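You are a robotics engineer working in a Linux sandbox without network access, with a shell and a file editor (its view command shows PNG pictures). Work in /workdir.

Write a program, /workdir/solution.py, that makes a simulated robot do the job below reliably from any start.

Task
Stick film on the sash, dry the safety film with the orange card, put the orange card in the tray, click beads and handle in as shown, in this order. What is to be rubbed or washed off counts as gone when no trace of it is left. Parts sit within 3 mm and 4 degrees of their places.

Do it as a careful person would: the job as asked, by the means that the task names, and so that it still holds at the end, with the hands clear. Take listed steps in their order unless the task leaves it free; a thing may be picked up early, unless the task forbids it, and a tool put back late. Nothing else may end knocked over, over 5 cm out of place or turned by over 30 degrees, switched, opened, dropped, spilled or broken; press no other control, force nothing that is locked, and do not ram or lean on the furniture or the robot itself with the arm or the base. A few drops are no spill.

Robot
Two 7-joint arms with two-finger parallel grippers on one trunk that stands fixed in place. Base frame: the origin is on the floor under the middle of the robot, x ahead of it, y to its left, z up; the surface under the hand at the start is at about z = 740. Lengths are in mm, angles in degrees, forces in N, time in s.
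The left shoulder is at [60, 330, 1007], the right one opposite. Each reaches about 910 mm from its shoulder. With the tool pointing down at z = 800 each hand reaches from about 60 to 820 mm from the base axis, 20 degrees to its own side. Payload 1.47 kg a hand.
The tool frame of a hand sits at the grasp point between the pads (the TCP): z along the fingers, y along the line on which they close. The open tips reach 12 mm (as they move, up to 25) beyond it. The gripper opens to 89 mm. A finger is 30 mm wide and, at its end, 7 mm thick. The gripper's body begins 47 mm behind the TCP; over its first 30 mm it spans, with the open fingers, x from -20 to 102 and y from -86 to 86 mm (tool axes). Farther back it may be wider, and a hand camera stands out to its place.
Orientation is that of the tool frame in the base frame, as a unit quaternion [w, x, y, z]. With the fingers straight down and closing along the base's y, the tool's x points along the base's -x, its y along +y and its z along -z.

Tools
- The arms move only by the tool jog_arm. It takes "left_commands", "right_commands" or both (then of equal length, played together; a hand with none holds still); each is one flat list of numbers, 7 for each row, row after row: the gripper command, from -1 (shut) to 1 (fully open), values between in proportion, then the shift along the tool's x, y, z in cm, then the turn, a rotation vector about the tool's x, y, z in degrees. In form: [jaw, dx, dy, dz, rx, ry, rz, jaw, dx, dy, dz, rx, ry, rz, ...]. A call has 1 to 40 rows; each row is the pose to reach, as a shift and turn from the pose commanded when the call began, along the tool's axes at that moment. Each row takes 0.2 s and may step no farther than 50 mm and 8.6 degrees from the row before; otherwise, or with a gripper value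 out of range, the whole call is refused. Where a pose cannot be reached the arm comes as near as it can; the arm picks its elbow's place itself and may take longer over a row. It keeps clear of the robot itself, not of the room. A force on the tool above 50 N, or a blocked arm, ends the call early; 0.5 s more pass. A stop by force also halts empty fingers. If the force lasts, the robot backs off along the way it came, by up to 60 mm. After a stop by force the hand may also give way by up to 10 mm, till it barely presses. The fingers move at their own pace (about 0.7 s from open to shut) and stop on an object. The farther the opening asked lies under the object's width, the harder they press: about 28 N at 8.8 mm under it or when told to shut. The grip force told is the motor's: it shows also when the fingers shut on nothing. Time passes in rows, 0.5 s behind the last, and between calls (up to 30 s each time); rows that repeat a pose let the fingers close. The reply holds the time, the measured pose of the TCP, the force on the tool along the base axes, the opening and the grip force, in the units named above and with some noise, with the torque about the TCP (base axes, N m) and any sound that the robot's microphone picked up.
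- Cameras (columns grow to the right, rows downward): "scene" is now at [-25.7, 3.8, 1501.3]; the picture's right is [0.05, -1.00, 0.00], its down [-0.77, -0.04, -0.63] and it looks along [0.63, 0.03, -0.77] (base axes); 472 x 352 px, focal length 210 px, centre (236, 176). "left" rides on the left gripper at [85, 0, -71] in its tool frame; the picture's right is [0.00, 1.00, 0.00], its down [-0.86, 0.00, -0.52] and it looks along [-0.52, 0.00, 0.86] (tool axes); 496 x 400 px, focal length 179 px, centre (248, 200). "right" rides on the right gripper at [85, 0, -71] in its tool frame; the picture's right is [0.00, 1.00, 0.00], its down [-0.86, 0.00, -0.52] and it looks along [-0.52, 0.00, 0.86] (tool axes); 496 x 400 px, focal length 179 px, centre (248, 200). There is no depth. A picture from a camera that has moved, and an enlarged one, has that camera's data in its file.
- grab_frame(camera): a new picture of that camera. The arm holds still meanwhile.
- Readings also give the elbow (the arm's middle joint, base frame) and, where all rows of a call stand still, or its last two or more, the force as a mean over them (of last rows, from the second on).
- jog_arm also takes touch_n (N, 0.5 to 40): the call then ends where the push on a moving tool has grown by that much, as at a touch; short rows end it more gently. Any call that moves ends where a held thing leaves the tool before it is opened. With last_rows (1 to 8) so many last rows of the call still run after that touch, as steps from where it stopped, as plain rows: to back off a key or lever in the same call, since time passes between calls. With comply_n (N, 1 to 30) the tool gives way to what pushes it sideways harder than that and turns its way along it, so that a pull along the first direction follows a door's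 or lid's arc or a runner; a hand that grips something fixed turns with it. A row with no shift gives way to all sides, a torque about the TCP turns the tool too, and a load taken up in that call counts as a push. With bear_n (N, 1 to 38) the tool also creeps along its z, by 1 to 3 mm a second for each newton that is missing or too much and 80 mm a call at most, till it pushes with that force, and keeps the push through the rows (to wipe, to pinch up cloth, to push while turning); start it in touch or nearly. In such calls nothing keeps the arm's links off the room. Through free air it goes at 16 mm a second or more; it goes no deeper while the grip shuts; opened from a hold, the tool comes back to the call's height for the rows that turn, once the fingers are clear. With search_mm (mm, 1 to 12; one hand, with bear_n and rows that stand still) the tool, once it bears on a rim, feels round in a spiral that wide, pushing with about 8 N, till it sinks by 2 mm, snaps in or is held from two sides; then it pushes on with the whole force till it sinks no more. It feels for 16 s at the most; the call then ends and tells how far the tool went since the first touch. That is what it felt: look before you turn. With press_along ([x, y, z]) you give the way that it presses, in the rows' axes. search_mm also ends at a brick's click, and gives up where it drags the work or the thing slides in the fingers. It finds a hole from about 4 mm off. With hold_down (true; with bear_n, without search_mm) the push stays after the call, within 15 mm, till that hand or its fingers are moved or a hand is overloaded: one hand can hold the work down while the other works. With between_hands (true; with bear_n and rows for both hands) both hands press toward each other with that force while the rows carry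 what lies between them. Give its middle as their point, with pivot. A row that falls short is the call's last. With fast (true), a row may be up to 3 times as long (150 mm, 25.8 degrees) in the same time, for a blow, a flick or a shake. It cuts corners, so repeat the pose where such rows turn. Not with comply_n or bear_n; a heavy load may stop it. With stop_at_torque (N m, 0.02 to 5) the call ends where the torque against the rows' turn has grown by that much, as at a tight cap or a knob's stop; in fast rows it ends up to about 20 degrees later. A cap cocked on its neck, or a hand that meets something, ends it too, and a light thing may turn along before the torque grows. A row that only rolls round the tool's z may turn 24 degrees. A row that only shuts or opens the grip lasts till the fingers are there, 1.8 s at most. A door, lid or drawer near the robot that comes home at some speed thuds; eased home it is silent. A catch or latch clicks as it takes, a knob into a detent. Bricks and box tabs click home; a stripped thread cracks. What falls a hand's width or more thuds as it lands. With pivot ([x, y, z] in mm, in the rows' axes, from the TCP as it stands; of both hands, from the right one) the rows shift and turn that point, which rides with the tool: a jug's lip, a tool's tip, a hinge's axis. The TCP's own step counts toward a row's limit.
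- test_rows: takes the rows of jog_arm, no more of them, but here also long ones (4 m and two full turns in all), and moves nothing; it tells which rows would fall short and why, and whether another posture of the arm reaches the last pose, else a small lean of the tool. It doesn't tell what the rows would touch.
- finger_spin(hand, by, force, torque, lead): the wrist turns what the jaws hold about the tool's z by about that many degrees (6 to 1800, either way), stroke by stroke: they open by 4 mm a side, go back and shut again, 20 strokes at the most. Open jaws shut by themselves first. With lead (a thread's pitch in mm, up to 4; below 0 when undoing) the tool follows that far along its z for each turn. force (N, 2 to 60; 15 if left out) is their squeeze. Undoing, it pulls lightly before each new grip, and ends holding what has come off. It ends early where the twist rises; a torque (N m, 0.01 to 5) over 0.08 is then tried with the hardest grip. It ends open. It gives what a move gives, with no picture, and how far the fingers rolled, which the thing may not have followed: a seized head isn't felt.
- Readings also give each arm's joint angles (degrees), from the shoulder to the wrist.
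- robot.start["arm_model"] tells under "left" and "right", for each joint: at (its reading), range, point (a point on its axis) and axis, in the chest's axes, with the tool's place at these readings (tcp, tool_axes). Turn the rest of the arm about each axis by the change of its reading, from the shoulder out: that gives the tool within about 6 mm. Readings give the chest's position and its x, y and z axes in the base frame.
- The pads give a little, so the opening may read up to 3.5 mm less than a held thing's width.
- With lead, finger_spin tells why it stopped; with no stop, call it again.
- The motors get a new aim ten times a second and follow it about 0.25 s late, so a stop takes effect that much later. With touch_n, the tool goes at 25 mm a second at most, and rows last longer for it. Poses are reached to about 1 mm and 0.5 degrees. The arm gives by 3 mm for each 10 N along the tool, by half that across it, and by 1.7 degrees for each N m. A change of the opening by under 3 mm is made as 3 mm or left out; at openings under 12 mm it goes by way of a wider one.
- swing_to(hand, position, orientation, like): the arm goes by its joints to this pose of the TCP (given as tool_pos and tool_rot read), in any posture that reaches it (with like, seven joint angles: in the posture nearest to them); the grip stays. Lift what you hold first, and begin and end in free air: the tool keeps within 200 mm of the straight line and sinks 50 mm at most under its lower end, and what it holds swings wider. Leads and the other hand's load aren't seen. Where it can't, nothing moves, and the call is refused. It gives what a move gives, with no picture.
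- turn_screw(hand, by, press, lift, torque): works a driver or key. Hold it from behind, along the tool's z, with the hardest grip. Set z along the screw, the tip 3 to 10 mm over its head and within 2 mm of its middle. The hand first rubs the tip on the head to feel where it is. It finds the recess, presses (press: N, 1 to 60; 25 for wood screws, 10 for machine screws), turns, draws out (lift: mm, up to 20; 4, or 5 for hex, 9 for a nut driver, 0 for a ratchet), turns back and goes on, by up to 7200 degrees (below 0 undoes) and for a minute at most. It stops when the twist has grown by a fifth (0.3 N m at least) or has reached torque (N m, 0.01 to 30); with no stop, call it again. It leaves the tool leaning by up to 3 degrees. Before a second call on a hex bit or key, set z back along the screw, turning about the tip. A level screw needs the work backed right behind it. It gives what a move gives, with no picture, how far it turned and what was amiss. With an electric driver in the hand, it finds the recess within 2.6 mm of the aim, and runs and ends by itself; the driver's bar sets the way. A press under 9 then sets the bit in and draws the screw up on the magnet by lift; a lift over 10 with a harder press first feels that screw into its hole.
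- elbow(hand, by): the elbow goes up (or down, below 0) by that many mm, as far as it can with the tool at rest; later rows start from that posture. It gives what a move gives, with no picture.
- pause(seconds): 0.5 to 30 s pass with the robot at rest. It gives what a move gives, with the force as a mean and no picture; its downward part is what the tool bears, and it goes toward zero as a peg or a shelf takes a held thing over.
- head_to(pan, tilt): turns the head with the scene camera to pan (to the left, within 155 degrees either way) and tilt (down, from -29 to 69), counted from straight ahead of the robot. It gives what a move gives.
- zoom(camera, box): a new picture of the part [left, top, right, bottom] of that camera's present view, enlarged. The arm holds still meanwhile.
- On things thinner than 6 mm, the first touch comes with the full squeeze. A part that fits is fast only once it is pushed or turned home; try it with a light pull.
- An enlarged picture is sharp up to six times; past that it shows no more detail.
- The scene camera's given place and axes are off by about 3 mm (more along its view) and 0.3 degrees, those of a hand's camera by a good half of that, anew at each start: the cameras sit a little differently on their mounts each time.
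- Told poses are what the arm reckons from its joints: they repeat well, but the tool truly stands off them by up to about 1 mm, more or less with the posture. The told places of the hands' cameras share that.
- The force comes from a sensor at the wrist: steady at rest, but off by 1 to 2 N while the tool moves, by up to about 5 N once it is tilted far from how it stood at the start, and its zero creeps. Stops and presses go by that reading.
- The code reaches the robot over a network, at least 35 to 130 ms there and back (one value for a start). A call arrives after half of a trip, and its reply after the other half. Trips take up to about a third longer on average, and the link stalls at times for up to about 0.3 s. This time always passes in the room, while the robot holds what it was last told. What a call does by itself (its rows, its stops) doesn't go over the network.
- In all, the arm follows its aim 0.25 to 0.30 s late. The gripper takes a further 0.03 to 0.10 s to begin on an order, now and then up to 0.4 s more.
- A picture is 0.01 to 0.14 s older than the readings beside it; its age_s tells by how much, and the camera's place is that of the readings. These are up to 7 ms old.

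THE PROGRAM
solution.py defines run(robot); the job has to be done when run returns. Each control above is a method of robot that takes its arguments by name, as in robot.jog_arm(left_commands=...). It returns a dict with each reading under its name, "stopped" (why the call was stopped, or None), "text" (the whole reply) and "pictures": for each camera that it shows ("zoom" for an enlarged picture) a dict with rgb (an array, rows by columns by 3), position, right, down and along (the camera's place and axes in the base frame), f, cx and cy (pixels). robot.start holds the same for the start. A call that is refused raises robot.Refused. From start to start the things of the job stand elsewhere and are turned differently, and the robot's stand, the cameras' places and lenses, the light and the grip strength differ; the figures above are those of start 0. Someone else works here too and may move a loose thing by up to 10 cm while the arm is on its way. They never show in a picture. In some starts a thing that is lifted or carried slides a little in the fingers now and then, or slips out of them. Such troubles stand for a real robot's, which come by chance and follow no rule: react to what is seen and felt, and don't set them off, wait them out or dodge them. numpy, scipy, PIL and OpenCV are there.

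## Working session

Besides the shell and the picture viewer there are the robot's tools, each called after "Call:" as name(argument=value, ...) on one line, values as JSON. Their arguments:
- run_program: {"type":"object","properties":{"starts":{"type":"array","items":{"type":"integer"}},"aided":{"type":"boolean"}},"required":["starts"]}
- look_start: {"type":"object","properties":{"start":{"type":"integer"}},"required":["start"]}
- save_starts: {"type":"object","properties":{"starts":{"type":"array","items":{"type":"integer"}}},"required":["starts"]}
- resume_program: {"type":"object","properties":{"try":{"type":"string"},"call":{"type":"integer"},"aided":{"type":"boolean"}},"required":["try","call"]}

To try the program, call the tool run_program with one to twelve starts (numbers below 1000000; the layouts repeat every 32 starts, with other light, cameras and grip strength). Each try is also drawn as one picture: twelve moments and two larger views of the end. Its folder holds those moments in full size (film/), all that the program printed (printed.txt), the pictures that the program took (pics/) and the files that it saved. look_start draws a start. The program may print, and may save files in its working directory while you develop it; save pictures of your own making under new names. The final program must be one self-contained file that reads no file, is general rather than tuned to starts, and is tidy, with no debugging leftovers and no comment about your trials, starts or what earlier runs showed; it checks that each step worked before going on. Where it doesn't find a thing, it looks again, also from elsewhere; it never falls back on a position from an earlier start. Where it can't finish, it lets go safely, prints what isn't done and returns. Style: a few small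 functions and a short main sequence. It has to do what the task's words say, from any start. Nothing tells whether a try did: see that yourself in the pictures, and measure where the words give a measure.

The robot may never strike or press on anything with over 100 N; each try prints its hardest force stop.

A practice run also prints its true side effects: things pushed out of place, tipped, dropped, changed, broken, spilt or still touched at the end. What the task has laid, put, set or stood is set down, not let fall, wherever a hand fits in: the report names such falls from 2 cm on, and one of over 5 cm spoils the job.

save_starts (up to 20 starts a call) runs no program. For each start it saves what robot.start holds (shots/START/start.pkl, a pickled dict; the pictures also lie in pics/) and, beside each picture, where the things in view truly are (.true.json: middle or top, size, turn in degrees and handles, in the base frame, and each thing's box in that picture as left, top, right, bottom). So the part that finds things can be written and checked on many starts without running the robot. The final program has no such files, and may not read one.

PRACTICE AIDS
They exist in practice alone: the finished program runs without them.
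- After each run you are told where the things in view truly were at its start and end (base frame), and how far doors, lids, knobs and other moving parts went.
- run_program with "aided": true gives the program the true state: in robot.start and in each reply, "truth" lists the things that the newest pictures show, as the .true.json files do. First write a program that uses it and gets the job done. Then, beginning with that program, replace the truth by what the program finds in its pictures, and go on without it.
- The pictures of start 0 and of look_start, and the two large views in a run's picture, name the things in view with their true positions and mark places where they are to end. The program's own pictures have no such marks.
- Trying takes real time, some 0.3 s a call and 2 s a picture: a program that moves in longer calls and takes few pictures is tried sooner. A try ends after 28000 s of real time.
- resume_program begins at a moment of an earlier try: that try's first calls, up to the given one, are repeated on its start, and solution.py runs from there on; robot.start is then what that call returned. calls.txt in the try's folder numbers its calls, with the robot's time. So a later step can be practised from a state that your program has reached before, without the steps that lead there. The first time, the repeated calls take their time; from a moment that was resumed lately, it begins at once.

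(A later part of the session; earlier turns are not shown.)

```bash
cd /workdir; wc -l src/*; cat src/1_base.py
```

```text
  255 src/1_base.py
  207 src/2_vis.py
  175 src/3_film.py
  289 src/4_beads.py
   55 src/5_main.py
  981 total
"""Glaze a small sash: stick the film on, dry it with the card, put the card in the tray,
then click in the four beads and the handle.

Lengths are in mm, angles in degrees. A pose on the bench is (x, y, yaw) in the base frame.
"""
import cv2
import numpy as np
from scipy.ndimage import gaussian_filter1d
from scipy.spatial.transform import Rotation

TABLE, GLASS, RIM, LINER_TOP, CARD_TOP, SPINDLE_TOP = 740, 766.5, 778.3, 790.3, 821, 795
LONG, SHORT, BEAD_WIDTH, BEAD_HEIGHT, HUB, CARD_WIDTH = 199, 116, 11, 20, 21, 7.5
SPINDLE = (-88, -40)        # on the sash
DEEP = 14                   # how far the fingers reach down a bead while they carry it
TIP = 24                    # from the TCP to the shut fingertips
CARD_EDGE = 69              # from the TCP to the wiping edge of the held card
WRIST = 247                 # from the TCP back to the wrist
REACH = 700                 # from shoulder to wrist, with some bend left in the elbow


class Failed(Exception):
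    """A step did not work out."""


def check(condition, trouble):
    if not condition:
        raise Failed(trouble)


# ---------------------------------------------------------------- geometry

def vec(*values):
    return np.array(values, float)


def turn(axis, angle):
    return cv2.Rodrigues(np.radians(angle) * np.asarray(axis, float))[0]


def rx(angle):
    return turn((1, 0, 0), angle)


def ry(angle):
    return turn((0, 1, 0), angle)


def rz(angle):
    return turn((0, 0, 1), angle)


UP = vec(0, 0, 1)
CAMERA, CAMERA_AXES = vec(85, 0, -71), ry(-31) @ rz(90)


def down(yaw):
    """Tool pointing straight down, with its camera on the side that yaw points to."""
    return rz(yaw) @ rx(180)


def on(pose, x, y, z):
    """Base-frame point at (x, y) of a thing's own frame and at height z."""
    return vec(*pose[:2], 0) + rz(pose[2]) @ vec(x, y, z)


def project(camera, points):
    ray = np.asarray(points) - camera['position']
    scale = camera['f'] / (ray @ camera['along'])
    return np.stack([camera['cx'] + scale * (ray @ camera['right']),
                     camera['cy'] + scale * (ray @ camera['down'])], -1)


# ---------------------------------------------------------------- arms

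class Chain:
    """Kinematics of one arm, used to choose postures away from the joint limits."""

    def __init__(self, start, hand):
        model = start['arm_model'][hand]
        self.at, self.limits = np.array(model['at']), np.array(model['range'])
        self.points = np.array(model['point']) + start['chest position']
        self.axes = np.array(model['axis']) / np.linalg.norm(model['axis'], axis=1)[:, None]
        self.tcp = np.array(model['tcp']) + start['chest position']
        self.tool = Rotation.from_matrix(np.transpose(model['tool_axes'])).as_matrix()

    def forward(self, q):
        R, shift, points, axes = np.eye(3), np.zeros(3), [], []
        for point, axis, angle in zip(self.points, self.axes, q - self.at):
            points.append(R @ point + shift)
            axes.append(R @ axis)
            R = R @ turn(axis, angle)
            shift = points[-1] - R @ point
        return R @ self.tcp + shift, R @ self.tool, np.array(points), np.array(axes)

    def solve(self, p, R, q):
        rest = q * [1, 1, 1, 1, 0, 1, 0]
        for k in range(60):
            p_now, R_now, points, axes = self.forward(q)
            miss = np.r_[(p - p_now) / 300, cv2.Rodrigues(R @ R_now.T)[0].ravel()]
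            J = np.vstack([np.cross(axes, p_now - points).T / 300, axes.T])
            inverse = J.T @ np.linalg.inv(J @ J.T + 1e-3 * np.eye(6))
            step = np.degrees(inverse @ miss) + (k < 40) * .3 * (np.eye(7) - inverse @ J) @ (rest - q)
            q = np.clip(q + step / max(1, np.abs(step).max() / 23), self.limits[:, 0] + 3, self.limits[:, 1] - 3)
        return q, 300 * np.linalg.norm(miss)

    def posture(self, p, R, near):
        """Cost and joint angles of the most comfortable posture for a tool pose."""
        options = []
        for seed in [vec(20, 0, 0, 105, q5, 75, q7) for q5 in (0, 80, -80) for q7 in (-120, 0, 120)]:
            q, miss = self.solve(p, R, seed)
            margin = np.abs(q[:, None] - self.limits).min()
            options.append((100 * miss + .3 * np.abs(q[[1, 2, 4]]).sum() + 5 * max(0, 30 - margin)
                            + .1 * np.abs(q - near).sum(), q))
        return min(options, key=lambda option: option[0])


class Arm:
    """One arm, moved in base-frame poses. Both arms share `readings`, the newest reply."""

    def __init__(self, robot, hand, readings):
        self.robot, self.hand, self.readings = robot, hand, readings
        self.chain = Chain(robot.start, hand)
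        self.shoulder = self.chain.points[0]
        self.opening, self.clicked, self.picked_at = 89, False, None
        self.sash, self.bare_sash, self.camera_shift = None, None, np.zeros(3)

    def reading(self, name):
        return np.array(self.readings[f'{self.hand}_{name}'], float)

    p = property(lambda self: self.reading('tool_pos'))
    R = property(lambda self: Rotation.from_quat(np.roll(self.reading('tool_rot'), -1)).as_matrix())
    gap = property(lambda self: float(self.reading('finger_gap')))
    loaded = property(lambda self: self.opening == 0 and self.gap > 2)

    def call(self, tool, **arguments):
        try:
            reply = getattr(self.robot, tool)(**arguments)
        except self.robot.Refused as refusal:
            raise Failed(f'{tool} was refused: {refusal}') from None
        self.readings.update(reply)
        self.clicked |= any(sound in str(reply.get('heard')) for sound in ('snap', 'click'))
        return reply

    def jog(self, p, R, rows, opening=None, **options):
        shift = self.R.T @ (p - self.p) / 10
        spin = Rotation.from_matrix(self.R.T @ R).as_rotvec(degrees=True)
        rows = min(40, int(max(rows, np.linalg.norm(spin) // 7.5 + 1)))
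        before, self.opening = self.opening, self.opening if opening is None else min(opening, 89)
        commands = [[2 * (before + (self.opening - before) * t) / 89 - 1, *shift * t, *spin * t]
                    for t in np.arange(1, rows + 1) / rows]
        return self.call('jog_arm', **{f'{self.hand}_commands': np.ravel(commands).tolist()}, **options)

    def go(self, p, R=None, step=35):
        """Move in a straight line through free air."""
        R = self.R if R is None else R
        for _ in range(3):
            stopped = self.jog(p, R, np.linalg.norm(p - self.p) // step + 1)['stopped']
            check(not stopped, stopped)
            if np.linalg.norm(p - self.p) < 3:
                return
        check(np.linalg.norm(p - self.p) < 15, f'the {self.hand} arm falls short')

    def feel(self, p, R=None, force=3):
        """Move slowly toward p. Tells whether something was touched on the way."""
        rows = np.linalg.norm(p - self.p) // 4 + 1
        return bool(self.jog(p, self.R if R is None else R, rows, touch_n=force)['stopped'])

    def press(self, force, slide=(0, 0, 0), rows=8, **options):
        """Bear straight down, sliding if asked."""
        self.jog(self.p + slide, self.R, rows, bear_n=force, press_along=(self.R.T @ -UP).tolist(), **options)

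    def touch(self, spot, R):
        """Come down on a spot with the shut fingertips. Gives the TCP's height that is due there."""
        p = spot + (15 * abs(R[2, 0]) + 7 * abs(R[2, 1])) * UP - TIP * R[:, 2]
        self.go(self.p + max(10, p[2] + 35 - self.p[2]) * UP)
        self.grip(0)
        self.go(p + 35 * UP, R)
        check(self.feel(p - 12 * UP, R), 'the fingers met nothing')
        return p[2]

    def grip(self, opening):
        self.jog(self.p, self.R, 1, opening)

    def holds(self, width, tolerance=2.5):
        return self.opening == 0 and abs(self.gap - width) < tolerance

    def take(self, name, width):
        """Shut the fingers on a thing, and open them again if what they meet is not that wide."""
        opening = self.opening
        self.grip(0)
        if not self.holds(width):
            self.grip(opening)
            raise Failed(f'the {name} is not between the fingers')

    def is_fast(self):
        """Try the held thing with a light pull."""
        self.jog(self.p + 6 * UP, self.R, 6)
        return self.reading('contact_force')[2] < -5

    def posture(self, p, R):
        return self.chain.posture(p, R, self.reading('joint angles'))

    def swing(self, p, R):
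        """Go by the joints to a pose high above the bench."""
        self.rise()
        stopped = self.call('swing_to', hand=self.hand, position=p.tolist(), like=self.posture(p, R)[1].tolist(),
                            orientation=np.roll(Rotation.from_matrix(R).as_quat(), 1).tolist())['stopped']
        check(not stopped, stopped)

    def inward(self, p):
        """Level direction and distance from p to the shoulder."""
        way = (self.shoulder - p) * (1, 1, 0)
        return way / np.linalg.norm(way), np.linalg.norm(way)

    def lean(self, tip, R):
        """R, leaned toward the shoulder as far as it takes to reach a point with the fingertips."""
        way, distance = self.inward(tip)
        angle = np.degrees(np.arcsin(np.clip((distance - REACH + 5) / (WRIST + TIP), 0, .7)))
        return turn(np.cross(UP, way), angle) @ R

    def rise(self, height=910):
        """Draw the hand up out of the work, and a little toward the shoulder if it is far out."""
        if self.p[2] < height - 5:
            self.go(self.p + 30 * UP)
            way, distance = self.inward(self.p)
            self.go(self.p + max(0, height - self.p[2]) * UP + np.clip(distance - 640, 0, 80) * way)

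    def park(self):
        self.swing(vec(300, np.sign(self.shoulder[1]) * 450, 1050), down(0))

    def picture(self, point, half):
        """Enlarged hand-camera picture of the level rectangle with the given half sides round a point."""
        right, below, along = (self.R @ CAMERA_AXES).T
        camera = dict(self.robot.start['pictures'][self.hand], position=self.p + self.R @ CAMERA,
                      right=right, down=below, along=along)
        corners = project(camera, [point + vec(a * half[0], b * half[1], 0) for a in (-1, 1) for b in (-1, 1)])
        size = camera['rgb'].shape[1::-1]
        box = np.r_[np.clip(corners.min(0), 0, np.subtract(size, 80)), np.clip(corners.max(0), 80, size)]
        picture = self.call('zoom', camera=self.hand, box=box.astype(int).tolist())['pictures']['zoom']
        return dict(picture, position=picture['position'] + self.R @ self.camera_shift)

    def look_from(self, point, height, yaw=0):
        """Bring the hand camera straight above a point, or as near to that as the arm reaches."""
        R = rz(yaw) @ ry(-12) @ down(0)
        p = point + height * UP - R @ CAMERA
        stretch = p - WRIST * R[:, 2] - self.shoulder
        p = p - stretch * max(0, 1 - REACH / np.linalg.norm(stretch))
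        self.swing(p, R)
        self.go(p, R)

    def look_down(self, point, height, half, yaw=0):
        self.look_from(point, height, yaw)
        return self.picture(point, half)
```

```bash
cd /workdir; cat src/2_vis.py
```

```text
# ---------------------------------------------------------------- finding things by their outlines

WHITE, DARK, GREY = (0, .3, .7), (0, -.3, -.7), (-1, 0, 1.6)
BLUE, ORANGE, YELLOW, WOOD = (-1, 0, 1), (3, -2, 0), (0, 1.5, -1), (1, 0, -1)


class Shape:
    """An outline at height z: sides of (x, y, outward normal) samples. In `colour`, a mix of the
    log colour channels, it is brighter inside than outside, or a bright line if `line` is set."""

    def __init__(self, sides, z, colour=WHITE, line=False, usual=True):
        self.sides, self.z, self.colour, self.line, self.usual = sides, z, colour, line, usual


class Lie(Shape):
    """A way in which a part lies: its outline and height, its width between the fingers, the rolls
    about its length of which one brings its underside down, and the hand's yaws that may grip it."""

    def __init__(self, sides, height, width, rolls, flips=(0, 180), **options):
        super().__init__(sides, TABLE + height, **options)
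        self.width, self.rolls, self.flips = width, rolls, flips
        self.level = TABLE + max(2, height - 12)


def edge(a, b):
    a, b = vec(*a), vec(*b)
    length = np.linalg.norm(b - a)
    t = np.linspace(.12, .88, max(4, int(length / 4)))[:, None]
    return np.c_[a + t * (b - a), np.tile(vec(b[1] - a[1], a[0] - b[0]) / length, (len(t), 1))]


def arc(radius, first, last):
    t = np.radians(np.linspace(first, last, 8))
    return np.c_[radius * np.cos(t), radius * np.sin(t), np.cos(t), np.sin(t)]


def rectangle(dx, dy):
    corners = vec((1, -1), (1, 1), (-1, 1), (-1, -1)) * (dx / 2, dy / 2)
    return [edge(corners[k - 1], corners[k]) for k in range(4)]


FRAME = Shape(rectangle(210, 270), RIM)
LINER = Shape(rectangle(116, 208), LINER_TOP, YELLOW)
FILM = Shape(rectangle(136, 196.5), LINER_TOP, line=True)
LAID_FILM = Shape([edge((-30, -98.5), (68, -98.5)), edge((68, -98), (68, 60))], GLASS + .5, GREY)
RECESS = Shape([edge((-30, -100), (70, -100)), edge((70, -100), (70, 60))], RIM, DARK)
HOLDER = Shape(rectangle(59, 135), TABLE + 9, WOOD)
CARD = Shape(rectangle(9, 100), CARD_TOP - 2, ORANGE)
LAID_CARD = Shape(rectangle(100, 72), TABLE + 8, ORANGE)
TRAY = Shape(rectangle(140, 124), TABLE + 21, BLUE)
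BEADS = {length: [Lie(rectangle(length, 17.5), 10, BEAD_HEIGHT, (90, -90)),
                  Lie(rectangle(length, BEAD_WIDTH), 19, BEAD_WIDTH, (0,)),
                  Lie(rectangle(length, BEAD_WIDTH), 19, BEAD_WIDTH, (180,), colour=DARK, usual=False)]
         for length in (LONG, SHORT)}
HANDLE_TOP = [arc(10.5, -140, -20), arc(10.5, 20, 140), edge((-12, 4.4), (-80, 6.9)), edge((-80, -6.9), (-12, -4.4))]
HANDLE_SIDE = [edge((-10, -8.5), (10, -8.5)), edge((10, -8.5), (10, 8.5)), edge((10, 8.3), (-90, 8)),
               edge((-90, -3.7), (-12, -3.7))]
SOCKET = [side * (1, 1, -1, -1) for side in rectangle(7, 7)]
HANDLE = [Lie(HANDLE_TOP, 14.4, HUB, (0,)),
          Lie(HANDLE_TOP + SOCKET, 15, HUB, (180,), (0,), usual=False),
          Lie(HANDLE_SIDE, 14, 17.5, (-90,), (0,), usual=False),
          Lie([side * (1, -1, 1, -1) for side in HANDLE_SIDE], 14, 17.5, (90,), (0,), usual=False)]


def sample(picture, colour, points):
    """Log brightness in a colour at base-frame points; NaN where they are out of the picture."""
    image = np.log(picture['rgb'].astype(np.float32) + 12) @ np.float32(colour)
    pixels = (project(picture, points) - .5).astype(np.float32)
    return cv2.remap(image, pixels[..., 0], pixels[..., 1], cv2.INTER_LINEAR, borderValue=np.nan)


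def grid(centre, half, z, step):
    x, y = np.meshgrid(*[np.arange(c - h, c + h, step) for c, h in zip(centre, half)], indexing='ij')
    return np.stack([x, y, np.full(x.shape, z)], -1)


def match(picture, shape, centre, half, yaws, step, allowed):
    """Best score (0 to 1) and pose of one shape in an area. Every side has to show for a high score."""
    pad = int(max(np.hypot(*side[:, :2].T).max() for side in shape.sides) / step) + 2
    points = grid(centre, np.add(half, pad * step), shape.z, step / 2)
    slope = np.nan_to_num(np.gradient(cv2.GaussianBlur(sample(picture, shape.colour, points), (7, 7), 1.5)[::2, ::2], step))
    gx, gy = slope / (np.hypot(*slope) + .015)
    points = points[::2, ::2][pad:-pad, pad:-pad]
    (n, m), mask, best = points.shape[:2], allowed(points), (-1, None)
    for yaw in yaws:
        R, sides = rz(yaw)[:2, :2].T, []
        for side in shape.sides:
            side = side[::len(side) // 9 + 1]
            places = zip(np.rint(side[:, :2] @ R / step).astype(int) + pad, np.float32(side[:, 2:] @ R))
            sides.append(-sum(a * gx[i:i + n, j:j + m] + b * gy[i:i + n, j:j + m]
                              for (i, j), (a, b) in places) / len(side))
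        score = (np.mean(sides, 0) + np.min(sides, 0)) / 2 * mask
        peak = np.unravel_index(np.argmax(score), score.shape)
        if score[peak] > best[0]:
            best = score[peak], vec(*points[peak][:2], yaw)
    return best


def search(picture, shapes, centre, half, yaws, step=2, least=.62, allowed=lambda points: 1):
    """Pose and shape of the best match in an area, or (None, None) if nothing there fits.
    Of two shapes that fit alike, the one with more sides wins."""
    (score, pose), shape = max(((match(picture, shape, centre, half, yaws, step, allowed), shape) for shape in shapes),
                               key=lambda found: found[0][0] + .03 * len(found[1].sides))
    return (pose, shape) if score > least else (None, None)


def refine(picture, shape, pose, reaches=(3, 1.5), scaled=False):
    """Pull an outline onto the nearest edges. Gives its pose, its apparent size (if scaled)
    and the share of it that fits."""
    model, scale = np.vstack(shape.sides), 1
    share = np.concatenate([np.full(len(side), len(side) ** -.25) for side in shape.sides])
    for reach in reaches:
        R = rz(pose[2])[:, :2].T
        spokes, normals = scale * model[:, :2] @ R, model[:, 2:] @ R
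        t = np.arange(-reach - 2, reach + 2.05, .1)
        profiles = sample(picture, shape.colour, (on(pose, 0, 0, shape.z) + spokes)[:, None] + normals[:, None] * t[:, None])
        if shape.line:
            smooth = gaussian_filter1d(profiles, 3)
            edges = np.nan_to_num(smooth - np.maximum(np.roll(smooth, 12, 1), np.roll(smooth, -12, 1)))[:, 20:-20]
        else:
            edges = -np.nan_to_num(gaussian_filter1d(profiles, 6, order=1))[:, 20:-20]
        offsets, clear = t[20:-20][edges.argmax(1)], edges.max(1) > (.03 if shape.line else .003)
        A = np.c_[normals[:, :2], np.radians(np.cross(spokes, normals)[:, 2]), scaled * (spokes * normals).sum(1)]
        misses = np.zeros(len(A))
        for _ in range(6):
            weights = share * clear / np.hypot(1, 4 * misses / reach)
            change = np.linalg.lstsq(A * weights[:, None], offsets * weights, rcond=1e-6)[0]
            misses = offsets - A @ change
        pose, scale = pose + change[:3], scale * (1 + change[3])
    return pose, scale, np.mean(clear & (np.abs(misses) < 1))


def find_sash(arm):
    """Rough pose of the sash, from the head camera."""
    for pan, tilt in ((0, 50), (-20, 45), (20, 55)):
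        arm.call('head_to', pan=pan, tilt=tilt)
        picture = arm.call('grab_frame', camera='scene')['pictures']['scene']
        pose, _ = search(picture, [FRAME], (600, -50), (200, 300), range(-21, 22, 3), step=3)
        if pose is not None:
            return pose
    raise Failed('the sash is not to be seen')


def measure_sash(arm, rough):
    """Look at the sash from two sides. That gives its pose and how the camera sits off its mount."""
    equations, values, yaws = [], [], []
    for yaw, height in ((0, 240), (-90 * np.sign(arm.shoulder[1]), 290)):
        picture = arm.look_down(on(rough, 0, 0, RIM), height, (135, 165), yaw)
        pose, _ = search(picture, [FRAME], rough, (30, 30), rough[2] + np.arange(-4, 5), step=3)
        check(pose is not None, 'the sash is not where it was seen')
        pose, scale, _ = refine(picture, FRAME, pose, (6, 3, 1.5), scaled=True)
        equations.append(np.c_[np.eye(3, 2), -arm.R])
        values += [*pose[:2], height * (1 - 1 / scale)]
        yaws.append(pose[2])
        rough = pose
    solution = np.linalg.lstsq(np.vstack(equations), values, rcond=None)[0]
    arm.sash, arm.camera_shift = vec(*solution[:2], np.mean(yaws)), arm.camera_shift + solution[2:]


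def survey(arm, name, shapes, yaws, ignore=()):
    """Rough pose of a thing on this arm's side of the sash, looked for from one place after another.
    Faint matches and unusual shapes count only in a second round."""
    def allowed(points):
        x, y, _ = np.moveaxis((points - on(arm.sash, 0, 0, 0)) @ rz(arm.sash[2]), -1, 0)
        free = ((np.abs(x) > 125) | (np.abs(y) > 155)) & (np.abs(y) < 600) & (np.abs(x - 25) < 265)
        for pose in ignore:
            free &= np.linalg.norm(points[..., :2] - pose[:2], axis=-1) > 25
        return free

    for wanted, least in (([shape for shape in shapes if shape.usual], .7), (shapes, .62)):
        for x, y in ((-40, 300), (110, 270), (-130, 130), (-100, 440), (100, 440), (100, 80)):
            spot = on(arm.sash, x, y * np.sign(arm.shoulder[1]), TABLE + 10)
            picture = arm.look_down(spot, 410, (230, 280))
            pose, shape = search(picture, wanted, spot, (230, 280), yaws, least=least, allowed=allowed)
            if pose is not None:
                return pose, shape
    raise Failed(f'the {name} is not to be seen')


def sash_view(arm):
    """Log brightness of the sash from above, on a millimetre grid in its own frame."""
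    picture = arm.look_down(on(arm.sash, 0, 0, RIM), 380, (140, 170))
    points = on(arm.sash, 0, 0, 0) + grid((0, 0), (118, 148), RIM + 8, 1) @ rz(arm.sash[2]).T
    return cv2.GaussianBlur(np.nan_to_num(sample(picture, WHITE, points)), (7, 7), 1.2)


def fallen_part(arm):
    """Pose of a long thing on the sash that was not there before, or None."""
    view, near = sash_view(arm), np.ones((5, 5))
    view -= np.median(view - arm.bare_sash)
    change = np.maximum(view - cv2.dilate(arm.bare_sash, near), cv2.erode(arm.bare_sash, near) - view) > .22
    labels = change * cv2.connectedComponents(cv2.dilate(np.uint8(change), np.ones((25, 25))))[1]
    counts = np.bincount(labels.ravel(), change.ravel())
    if counts.max() < 150:
        return None
    dx, dy, x, y = cv2.fitLine(np.float32(np.argwhere(labels == counts.argmax())), cv2.DIST_L2, 0, .01, .01).ravel()
    return vec(*on(arm.sash, x - 118, y - 148, 0)[:2], arm.sash[2] + np.degrees(np.arctan2(dy, dx)))


def inspect(arm, name, shape, rough, half):
    """Exact pose of a thing, from close above its rough pose."""
    picture = arm.look_down(on(rough, 0, 0, shape.z), 230, half)
    pose, _ = search(picture, [shape], rough, (30, 30), rough[2] + np.arange(-6, 7))
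    check(pose is not None, f'the {name} is no longer where it was seen')
    return refine(picture, shape, pose)[0], picture
```

```bash
cd /workdir; cat src/4_beads.py src/5_main.py
```

```text
# ---------------------------------------------------------------- picking parts off the table

def grasp_pose(arm, part, level, flip):
    """Tool pose that grips a part at its origin, with the fingertips down to a level."""
    R = arm.lean(on(part, 0, 0, level), down(part[2] + flip))
    raised = 15 * abs(R[2, 0]) + 17 * abs(R[2, 1])
    return on(part, 0, 0, level + raised) + R[:, 2] * (raised - 4) / R[2, 2] * (1, 1, 0) - TIP * R[:, 2], R


def easiest_grasp(arm, part, level, flips=(0, 180)):
    return min((grasp_pose(arm, part, level, flip) for flip in flips), key=lambda pose: awkwardness(arm, *pose))


def flip_of(part, R):
    """Yaw of a hand that is lined up with a part, counted from the part: 0 or 180."""
    return 180 * (rz(part[2])[:, 0] @ R[:, 0] < 0)


def awkwardness(arm, p, R):
    """Cost of a tool pose: the arm's posture, and whether the camera comes near the leaflet or the wall."""
    x, y, _ = (p + R @ CAMERA - on(arm.sash, 0, 0, 0)) @ rz(arm.sash[2])
    return arm.posture(p, R)[0] + 300 * ((x > 190 and y > -320) or y < -600)


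def hover(arm, lies, part, lie):
    """Bring the open hand over a part, looking again until the part is seen right below it.
    Gives its pose, its lie and the tool pose that grips it, or None if it is not there."""
    arm.grip(60)
    for _ in range(4):
        p, R = easiest_grasp(arm, part, lie.level, lie.flips)
        arm.swing(p - 130 * R[:, 2], R)
        arm.go(p - 65 * R[:, 2], R)
        half = np.abs(np.vstack(lie.sides)[:, :2] @ rz(part[2])[:2, :2].T).max(0) + 25
        picture = arm.picture(on(part, 0, 0, lie.z), half)
        seen, lie = search(picture, lies, part, (20, 20), part[2] + np.arange(-8, 9), step=1)
        if seen is None:
            break
        before, part = part, refine(picture, lie, seen)[0]
        if np.abs(part - before).max() < 6 and flip_of(part, R) in lie.flips:
            return part, lie, *grasp_pose(arm, part, lie.level, flip_of(part, R))
    return None


def drag(arm, part, lie, R, shift, room=False):
    """Slide a part over the table under the shut fingertips. If there is room behind the part
    and it is to go crosswise, hook the fingertips behind it instead."""
    spot, across = on(part, np.vstack(lie.sides)[:, 0].mean(), 0, lie.z), rz(part[2])[:, 1]
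    if room and abs(shift @ across) > .7 * np.linalg.norm(shift):
        back = -26 * np.sign(shift @ across) * across
        spot, shift = vec(*(spot + back)[:2], TABLE), shift - back / 2
        R = arm.lean(spot, down(part[2] + flip_of(part, R)))
    else:
        spot += np.clip(50 * R[2, 1], -5, 5) * R[:, 1]
    arm.touch(spot, R)
    arm.press(3, shift, rows=8 + np.linalg.norm(shift) // 10)


def nearer(arm, part):
    """Shift that brings a far part toward the shoulder, round the corner of the jig."""
    x, y, _ = (on(part, 0, 0, 0) - on(arm.sash, 0, 0, 0)) @ rz(arm.sash[2])
    if x > 130 and y > -260:
        return rz(arm.sash[2]) @ vec(0, -280 - y, 0)
    way, distance = arm.inward(on(part, 0, 0, 0))
    return (distance - REACH + 10) * way


def descend(arm, p, R):
    """Lower the open fingers to a pose. If one of them lands on something before that, stop just
    above it and give the level direction away from that finger; else give a zero vector."""
    unloaded = arm.reading('torque')
    if not arm.feel(p, R) or arm.p[2] < p[2] + 2.5:
        return np.zeros(3)
    arm.press(10, rows=4)
    force, torque = arm.reading('contact_force'), 1000 * (arm.reading('torque') - unloaded)
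    arm.press(1, rows=4)
    arm.go(arm.p + 3 * UP)
    across = R[:, 1] * (1, 1, 0)
    return -np.sign((torque - np.cross(TIP * R[:, 2], force)) @ np.cross(across, UP)) * across


def pick(arm, name, lies, yaws):
    """Find a part, drag it clear if need be, and lift it. Gives the pose and the way it lay in."""
    empty = []
    for _ in range(6):
        part, lie = survey(arm, name, lies, yaws, empty)
        found = hover(arm, lies, part, lie)
        if found is None:
            empty.append(part)
            continue
        part, lie, p, R = found
        if abs(R[2, 1]) > .12:
            drag(arm, part, lie, R, nearer(arm, part), room=True)
            continue
        arm.grip(lie.width + 9)
        arm.go(p - 25 * R[:, 2], R)
        away = descend(arm, p, R)
        if away.any():
            drag(arm, part, lie, R, 22 * away)
            continue
        arm.take(name, lie.width)
        arm.picked_at = arm.p, arm.R
        arm.rise()
        return part, lie
    raise Failed(f'there is no way to grip the {name}')


def set_down(arm, p, R):
    """Lower what the hand holds toward a tool pose until it rests level there, and let go."""
    arm.swing(p - (p[2] - 920) / R[2, 2] * R[:, 2], R)
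    arm.feel(p + 10 * R[:, 2], R)
    arm.press(14, rows=16)
    arm.grip(arm.gap + 12)
    arm.rise()


def clear_sash(arm):
    """Note how the sash looks before a part is fetched. At a later try, take what has fallen on it
    since back to the table, going by feel as its height is not known."""
    if arm.bare_sash is None or arm.picked_at is None:
        arm.bare_sash = sash_view(arm)
        return
    for along in (0, 0, 25, -25, 0):
        part = fallen_part(arm)
        if part is None:
            return
        spot = on(part, along, 0, GLASS + 1)
        p, R = easiest_grasp(arm, vec(*spot[:2], part[2]), spot[2])
        arm.grip(32)
        arm.swing(p + 120 * UP, R)
        arm.go(p + 55 * UP, R)
        away = descend(arm, p, R)
        arm.grip(0)
        if arm.holds(16, 8) and not arm.is_fast():
            set_down(arm, *arm.picked_at)
        else:
            arm.grip(32)
            arm.go(p + 55 * UP)
            arm.touch(spot + 8 * UP, R)
            arm.press(3, 20 * away)


def brightness(arm, point):
    """Mean log brightness round a point."""
    return np.nanmean(sample(arm.picture(point, (40, 40)), WHITE, grid(point[:2], (13, 13), point[2], 1)))


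def turn_upright(left, right, part, lie, reach, hold):
    """The left hand takes the picked part by the end that lies `reach` from its origin and rolls its
    underside down; the right hand takes it back in the tool pose `hold`, given from that origin."""
    def roll(angle):
        for step in np.linspace(0, angle, abs(angle) // 90 + 1):
            left.go(p, R @ rz(step))

    def withdraw():
        left.grip(44)
        left.go(p - 70 * R[:, 2])
        left.park()

    middle, axes = vec(max(470, right.sash[0] - 120), right.sash[1] - 270, 930), rz(-90)
    spin = axes @ rz(-part[2])
    given = middle + spin @ (right.picked_at[0] - on(part, 0, 0, (TABLE + lie.z + 1) / 2)), spin @ right.picked_at[1]
    right.swing(*given)
    right.go(*given)
    p, R = middle - (reach - 25 + TIP) * axes[:, 0], axes @ ry(90)
    left.grip(50)
    left.swing(p - 90 * R[:, 2] + 30 * UP, R)
    left.go(p - 40 * R[:, 2], R)
    if not left.feel(p, R):
        left.grip(0)
    if not left.loaded:
        withdraw()
        raise Failed('the left hand missed the part')
    left.picked_at = vec(*p[:2], TABLE + 30), axes @ ry(125)
    right.grip(50)
    right.go(right.p + 35 * UP)
    top = middle + axes @ hold[0], axes @ hold[1]
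    right.go(top[0] + 35 * UP, top[1])
    tops = []
    for angle in lie.rolls:
        roll(angle)
        tops.append(brightness(right, middle + 9 * UP))
    if tops[0] > tops[-1]:
        roll(lie.rolls[0])
    check(left.loaded, 'the part slipped out of the left hand')
    right.go(*top, step=15)
    right.go(*top)
    right.grip(0)
    check(right.loaded, 'the right hand missed the part')
    withdraw()


def push_home(arm, **options):
    """Push the held part in. If it clicks or stands a light pull, let go of it and tell so."""
    for force in (26, 34):
        if not arm.clicked:
            arm.press(force, **options)
    if not arm.clicked:
        arm.press(2)
        if not arm.is_fast():
            return False
    arm.grip(arm.gap + 8)
    arm.rise()
    arm.bare_sash = None
    return True


# ---------------------------------------------------------------- beads

def bead_grip(bead, lean, depth):
    """Tool pose that holds a bead standing on the glass, with the fingertips `depth` below its top."""
    R = rz(bead[2]) @ lean
    return on(bead, 0, 0, GLASS + BEAD_HEIGHT - depth + 15 * abs(R[2, 0])) - TIP * R[:, 2], R


def lean_along(arm, slot):
    """The least lean of the hand along a bead that brings its slot within reach."""
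    centre, along = on(slot, 0, 0, GLASS), rz(slot[2])[:, 0]
    near = np.sign(arm.inward(centre)[0] @ along)
    angle = next((angle for angle in range(20) if arm.inward(
        centre + near * along * (WRIST + 40) * np.sin(np.radians(angle)))[1] < REACH + 5), 20)
    return ry(near * angle) @ down(0)


def regrip(arm, p, R):
    """Let the bead stand on the glass by itself, and take it again."""
    arm.grip(BEAD_WIDTH + 4)
    arm.go(p, R)
    arm.take('bead', BEAD_WIDTH)


def seat_bead(arm, slot, inner, lean):
    """Stand the bead slantwise in the recess, where it has room, and turn it so that the walls
    centre it. Take it higher up, to clear the frame, slide it against its side wall and push it home."""
    slantwise = arm.sash + (0, 0, slot[2] - arm.sash[2] + 25)
    p, R = bead_grip(slantwise, lean, DEEP)
    arm.swing(p + 100 * UP, R)
    arm.go(p + 30 * UP, R)
    check(arm.feel(p - 8 * UP, R) and arm.holds(BEAD_WIDTH), 'the bead did not meet the glass')
    regrip(arm, p, R)
    beside = vec(*on(slot, 0, 14 * inner, 0)[:2], slot[2])
    arm.go(*bead_grip(beside, lean, DEEP - 2.5), step=4)
    arm.clicked = False
    for depth, beyond in ((4.5, 2.5), (3, 5)):
        regrip(arm, *bead_grip(beside, lean, depth))
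        arm.feel(*bead_grip(vec(*on(slot, 0, -beyond * inner, 0)[:2], slot[2]), lean, depth - 1), force=3 * beyond)
        arm.feel(arm.p - 8 * UP)
        if push_home(arm):
            return
        arm.go(*bead_grip(beside, lean, depth - 1), step=4)
    regrip(arm, *bead_grip(beside, lean, DEEP))
    raise Failed('the bead did not click in')


def fit_bead(left, right, length, x, y, yaw, inner):
    """Fit a bead at (x, y, yaw) on the sash; `inner` is the side of it that faces the glass."""
    slot = vec(*on(right.sash, x, y, 0)[:2], right.sash[2] + yaw)
    clear_sash(right)
    part, lie = pick(right, 'bead', BEADS[length], range(0, 180, 2))
    part[2] += flip_of(part, right.R)
    lean = lean_along(right, slot)
    hold = bead_grip((0, 0, 0), lean, DEEP)[0] - (GLASS + BEAD_HEIGHT / 2) * UP, lean
    turn_upright(left, right, part, lie, length / 2, hold)
    seat_bead(right, slot, inner, lean)


# ---------------------------------------------------------------- handle

def fit_handle(left, right):
    """Grip the handle by its hub and push it onto the spindle, with the lever to the left."""
    clear_sash(right)
    for _ in range(4):
        handle, lie = pick(right, 'handle', HANDLE, range(0, 360, 4))
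        p, R = right.picked_at
        if lie is not HANDLE[0]:
            turn_upright(left, right, handle, lie, 95, ((TIP - 6) * UP, down(0)))
            R = down(-90)
        elif R[2, 2] < -np.cos(np.radians(5)):
            break
        set_down(right, on(right.sash, -30, -330, p[2]), R)
    spin = rz(right.sash[2] - 90 - handle[2])
    p, R = on(right.sash, *SPINDLE, SPINDLE_TOP) + spin @ (p - on(handle, 0, 0, TABLE)), spin @ R
    right.swing(p + 90 * UP, R)
    right.go(p + 8 * UP, R)
    right.go(p + 8 * UP, R)
    right.clicked = False
    check(right.feel(p - 16 * UP, R) and right.holds(HUB), 'the handle did not meet the spindle')
    check(push_home(right, **({'search_mm': 5} if right.p[2] > p[2] - 4 else {})), 'the handle did not click in')


# ---------------------------------------------------------------- the job

def locate_sash(left, right):
    right.park()
    left.park()
    measure_sash(right, find_sash(right))
    right.park()
    measure_sash(left, right.sash)


def free_hands(arms):
    """Put back what the hands hold, and take them out of the way."""
    for arm in arms:
        try:
            if arm.loaded:
                set_down(arm, *arm.picked_at)
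            arm.grip(max(arm.opening, arm.gap + 8))
            arm.park()
        except Failed as trouble:
            print(f'While freeing the {arm.hand} hand: {trouble}.')


def attempt(left, right, tries, step):
    """Try a step until it works, and tell whether it did. Between tries only the card is kept in hand."""
    for _ in range(tries):
        try:
            step()
            return True
        except Failed as trouble:
            print(f'At {left.readings["time_s"]:.0f} s: {trouble}.')
        free_hands([right] if left.holds(CARD_WIDTH, 1.5) else [right, left])
    free_hands([right, left])
    return False


def run(robot):
    readings = dict(robot.start)
    left, right = Arm(robot, 'left', readings), Arm(robot, 'right', readings)
    steps = [('finding the sash', 3, lambda: locate_sash(left, right)),
             ('peeling the film', 3, lambda: peel_film(left)),
             ('laying the film', 1, lambda: lay_film(left, right)),
             ('sticking the film', 2, lambda: stick_film(left, right)),
             ('drying the film', 4, lambda: dry_film(left)),
             ('putting the card in the tray', 4, lambda: stow_card(left)),
             ('the far long bead', 6, lambda: fit_bead(left, right, LONG, 64.5, 0, -90, -1)),
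             ('the near long bead', 6, lambda: fit_bead(left, right, LONG, -64.5, 0, -90, 1)),
             ('the left short bead', 6, lambda: fit_bead(left, right, SHORT, 0, 94.5, 0, -1)),
             ('the right short bead', 6, lambda: fit_bead(left, right, SHORT, 0, -94.5, 0, 1)),
             ('the handle', 6, lambda: fit_handle(left, right))]
    for k, (_, tries, step) in enumerate(steps):
        if not attempt(left, right, tries, step):
            print('Not done:', ', '.join(name for name, _, _ in steps[k:]))
            return
    right.park()
    print('Done.')
```

```bash
cd /workdir; cat src/3_film.py; cat build.sh exp.sh cl.sh rs.sh; ls src tmp | head -60
```

```text
# ---------------------------------------------------------------- film

def film_grip(pose, z, pitch=40, offset=(0, 0, 0)):
    """Tool pose that holds the turned-up near left corner of a film lying at a pose and height."""
    tip = on(pose, -39.6, 69, z + 14.1) + rz(pose[2]) @ offset
    R = rz(pose[2]) @ ry(pitch - 90) @ down(90)
    return tip - TIP * R[:, 2], R


def find_film(arm):
    rough, _ = survey(arm, 'film', [LINER], range(-30, 31, 2))
    liner, picture = inspect(arm, 'film', LINER, rough, (105, 130))
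    return refine(picture, FILM, vec(*on(liner, -16, 0, 0)[:2], liner[2]), (1.5, 1))[0]


def peel_film(arm):
    """Pinch the overhanging corner of the film and ease it off its liner."""
    film = find_film(arm)
    p, R = film_grip(film, LINER_TOP, offset=(-2, 0, -20))
    arm.grip(36)
    arm.swing(p - 50 * R[:, 2] + 80 * UP, R)
    arm.go(p - 35 * R[:, 2], R)
    arm.go(p, R, step=10)
    arm.go(*film_grip(film, LINER_TOP), step=5)
    arm.go(*film_grip(film, LINER_TOP))
    arm.grip(0)
    check(arm.holds(1, .85), 'the film is not between the fingers')
    check(not arm.jog(arm.p + 30 * UP, arm.R, 40, comply_n=1.5)['stopped'], 'the film does not come off its liner')
    arm.go(*film_grip(film, LINER_TOP, offset=(0, -50, 110)), step=6)
    arm.go(*film_grip(film, LINER_TOP, 15, (5, -82, 186)), step=15)
    check(arm.holds(1, .85), 'the film slipped out of the fingers')


def unroll_film(arm):
    """Roll the hanging film out on the glass from right to left."""
    place = vec(*on(arm.sash, -.7, -1.8, 0)[:2], arm.sash[2])
    arm.go(*film_grip(place, GLASS, 15, (10, -110, 200)), step=15)
    for angle, pitch in ((65, 15), (50, 15), (35, 20), (20, 28), (8, 36)):
        sin, cos = np.sin(np.radians(angle)), np.cos(np.radians(angle))
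        arm.go(*film_grip(place, GLASS, pitch, (10 * sin, -170 * (1 - cos) - 12 * sin, 170 * sin)), step=8)
    arm.go(*film_grip(place, GLASS + 16), step=3)
    arm.feel(*film_grip(place, GLASS + 7), force=2)


def film_offset(arm):
    """Pose of the laid film from its place in the recess, by its far and right edges."""
    picture = arm.picture(on(arm.sash, 20, -20, GLASS), (70, 100))
    recess = refine(picture, RECESS, arm.sash, (5, 3, 1.5))[0]
    film, _, fit = refine(picture, LAID_FILM, recess + (-2, 2, 0), (8, 3, 1.5))
    check(fit > .6, 'the film is not to be seen on the glass')
    return film - recess


def align_film(left, right):
    """Slide the wet film about with the left hand until the right camera sees it square in the recess.
    The film clings and then slips, so a move that it has not followed is not asked for twice."""
    right.look_from(on(right.sash, 20, -20, GLASS), 250)
    lag = np.zeros(3)
    for limit in np.linspace(1.4, 2.4, 8):
        x, y, yaw = film_offset(right)
        if max(abs(x - 1.7 * yaw), y + 1.2 * abs(yaw), np.hypot(x, y) - .8) < limit:
            return
        centre = on(left.sash, 0, 0, 0)
        p = centre - (x + .3, y + .5, 0) + rz(-yaw) @ (left.p - centre) - lag / 2
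        left.jog(p, rz(-yaw) @ left.R, 2)
        lag += (p - left.p) * (1, 1, 0)
    raise Failed('the film will not lie square in the recess')


def press_corner(arm, a, b):
    """Press a corner of the film onto the glass with the shut fingertips, and leave them on it."""
    spot = on(arm.sash, 45 * a, 73 * b, GLASS)
    level = arm.touch(spot, arm.lean(spot, down(arm.sash[2])))
    arm.press(7, rows=6)
    if arm.p[2] > level + 2.5:
        arm.press(22, rz(arm.sash[2]) @ vec(-3 * a, -3 * b, 0), rows=20)
    check(arm.p[2] < level + 4, 'a corner of the film rests on the frame')


def lay_film(left, right):
    """The right hand sticks the far corners down and holds the film while the left lets go of it."""
    unroll_film(left)
    align_film(left, right)
    press_corner(right, 1, -1)
    press_corner(right, 1, 1)
    left.grip(12)
    left.go(left.p - 50 * left.R[:, 2], step=5)


def stick_film(left, right):
    left.rise(940)
    left.go(left.p + (0, max(0, right.sash[1] + 250 - left.p[1]), 0))
    left.park()
    press_corner(right, -1, 1)
    press_corner(right, -1, -1)
    right.look_from(on(right.sash, 20, -20, GLASS), 250)
    check(np.abs(film_offset(right)).max() < 3, 'the film is not in its place')
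    right.park()


# ---------------------------------------------------------------- card

def take_card(arm):
    if arm.holds(CARD_WIDTH):
        return
    rough, _ = survey(arm, 'card holder', [HOLDER], range(-30, 31, 2))
    card, _ = inspect(arm, 'card', CARD, rough, (50, 85))
    p, R = on(card, 0, 0, CARD_TOP - 3), rz(card[2]) @ ry(5) @ down(90)
    arm.grip(30)
    arm.swing(p - 110 * R[:, 2], R)
    arm.go(p - 35 * R[:, 2], R)
    check(not arm.feel(p, R), 'the fingers met something on their way to the card')
    arm.take('card', CARD_WIDTH)
    arm.picked_at = p, R
    arm.go(p - 110 * R[:, 2], R, step=15)


def wipe(arm, force):
    """Draw the card's edge over the whole film in overlapping strokes."""
    start = on(arm.sash, 15, -90, GLASS)
    lean = next((angle for angle in range(25, 45) if arm.inward(
        start + (WRIST + CARD_EDGE) * rx(-angle) @ UP)[1] < REACH), 45)
    R = rz(arm.sash[2]) @ rx(-lean) @ down(0)
    arm.swing(start + 100 * UP - CARD_EDGE * R[:, 2] + (0, 60, 0), R)
    for x in (15, -15):
        p = on(arm.sash, x, -90, GLASS) - CARD_EDGE * R[:, 2]
        arm.go(p + 25 * UP, R)
        check(arm.feel(p - 15 * UP, R) and arm.holds(CARD_WIDTH), 'the card did not meet the film')
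        arm.press(force, rz(arm.sash[2]) @ vec(0, 170, 0), rows=22)
        arm.go(arm.p + 30 * UP)
    arm.rise(960)


def wet_area(arm):
    """Area of the pale patches of water on the film, leaving out the glare of the lamp."""
    picture = arm.look_down(on(arm.sash, 0, 0, GLASS), 260, (85, 115))
    blue = sample(picture, (0, 0, 1), on(arm.sash, 0, 0, 0) + grid((0, 0), (54, 82), GLASS, .5) @ rz(arm.sash[2]).T)
    glare = cv2.dilate(np.uint8(blue > np.log(200)), np.ones((11, 11)))
    return cv2.erode(np.uint8(blue > np.nanmedian(blue) + .12) & ~glare, np.ones((3, 3))).sum() / 4


def dry_film(arm):
    take_card(arm)
    for force in (6, 10, 14):
        wipe(arm, force)
        if wet_area(arm) < 5:
            return
    raise Failed('the film is still wet')


def stow_card(arm):
    """Stand the card's edge in the tray and let its top down on the lower finger."""
    def slanted(pitch):
        return rz(tray[2]) @ rx(pitch - 90) @ down(0)

    take_card(arm)
    tray, _ = survey(arm, 'tray', [TRAY], range(-90, 90, 3))
    tray, _ = inspect(arm, 'tray', TRAY, tray, (110, 110))
    R = slanted(42)
    p = on(tray, 0, -45, TABLE + 4) - CARD_EDGE * R[:, 2]
    arm.swing(p + 120 * UP, R)
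    arm.go(p + 45 * UP, R)
    seen, _ = search(arm.picture(on(tray, 0, 0, TRAY.z), (90, 90)), [TRAY], tray, (20, 20), tray[2] + np.arange(-8, 9))
    check(seen is not None and np.abs(seen - tray).max() < 7.5, 'the tray is no longer where it was seen')
    check(arm.feel(p - 12 * UP, R, force=2), 'the card did not meet the tray')
    arm.grip(26)
    for pitch, y, height in ((50, 5, 17), (60, 18, 10), (65, 28, 7), (65, 36, 7)):
        R = slanted(pitch)
        arm.go(on(tray, 0, y, TABLE + 4 + height) + R @ vec(0, 13, -22), R, step=4)
    picture = arm.look_down(on(tray, 0, 0, TRAY.z), 230, (110, 110))
    card, _ = search(picture, [LAID_CARD], tray, (35, 35), range(0, 180, 3))
    check(card is not None, 'the card does not lie in the tray')
    arm.park()


#!/bin/bash
# build.sh            -> final program;   build.sh "film card beads" -> development build with log
cd /workdir
cat src/*.py > solution.py
if [ -n "$1" ]; then echo "STAGES='$1'" >> solution.py; cat dev/expbase.py >> solution.py; echo >> solution.py; cat dev/hook.py >> solution.py; fi
python3 -m pyflakes solution.py 2>/dev/null || python3 -m py_compile solution.py
#!/bin/bash
cd /workdir; cat src/*.py dev/expbase.py - dev/hook.py > solution.py; python3 -m py_compile solution.py
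#!/bin/bash
# cl.sh run first last [width]: one line per call, truths appended
./lg.sh $1 $2 $3 $5 | sed -E 's/safety film//; s/^([0-9]+) t[0-9]+ /\1 /; s/\.([] ])/\1/g' | awk '/^[0-9]/{printf "\n%s", $0; next} {printf " |%s", $0}' | sed -E 's/ +/ /g' | cut -c1-${4:-170}; echo
#!/bin/bash
# rescue summary: run first last width
./cl.sh $1 $2 $3 500 | grep -E "descend/feel|clear_sash/(grip|is_fast|press)|FALLEN|DESCEND|DROPPED|drop/grip|set_down/(grip)|stopped|FAILED|take/grip" | sed -E 's/ rel \[[^]]*\]//g; s/ ?\| T (\([^|]*|tray[^|]*|[a-z]* bead \([-0-9]*, [-0-9]*, 777\)[^|]*)//g; s/ r (clear_sash\/|fallen_part\/|sash_view\/)/ /; s/\{[^}]*\} //' | grep -v "gap 3[12][.0-9]* *$" | cut -c1-${4:-170}
src:
1_base.py
2_vis.py
3_film.py
4_beads.py
5_main.py

tmp:
G.pkl
a.png
a.py
b.png
c.py
ev.py
gt.py
k.py
lay.py
m.png
prof.py
src_ctx3
src_ctx4
src_ctx5
t_cal.py
t_hov.py
t_laid.py
t_vis.py
wet.py
```

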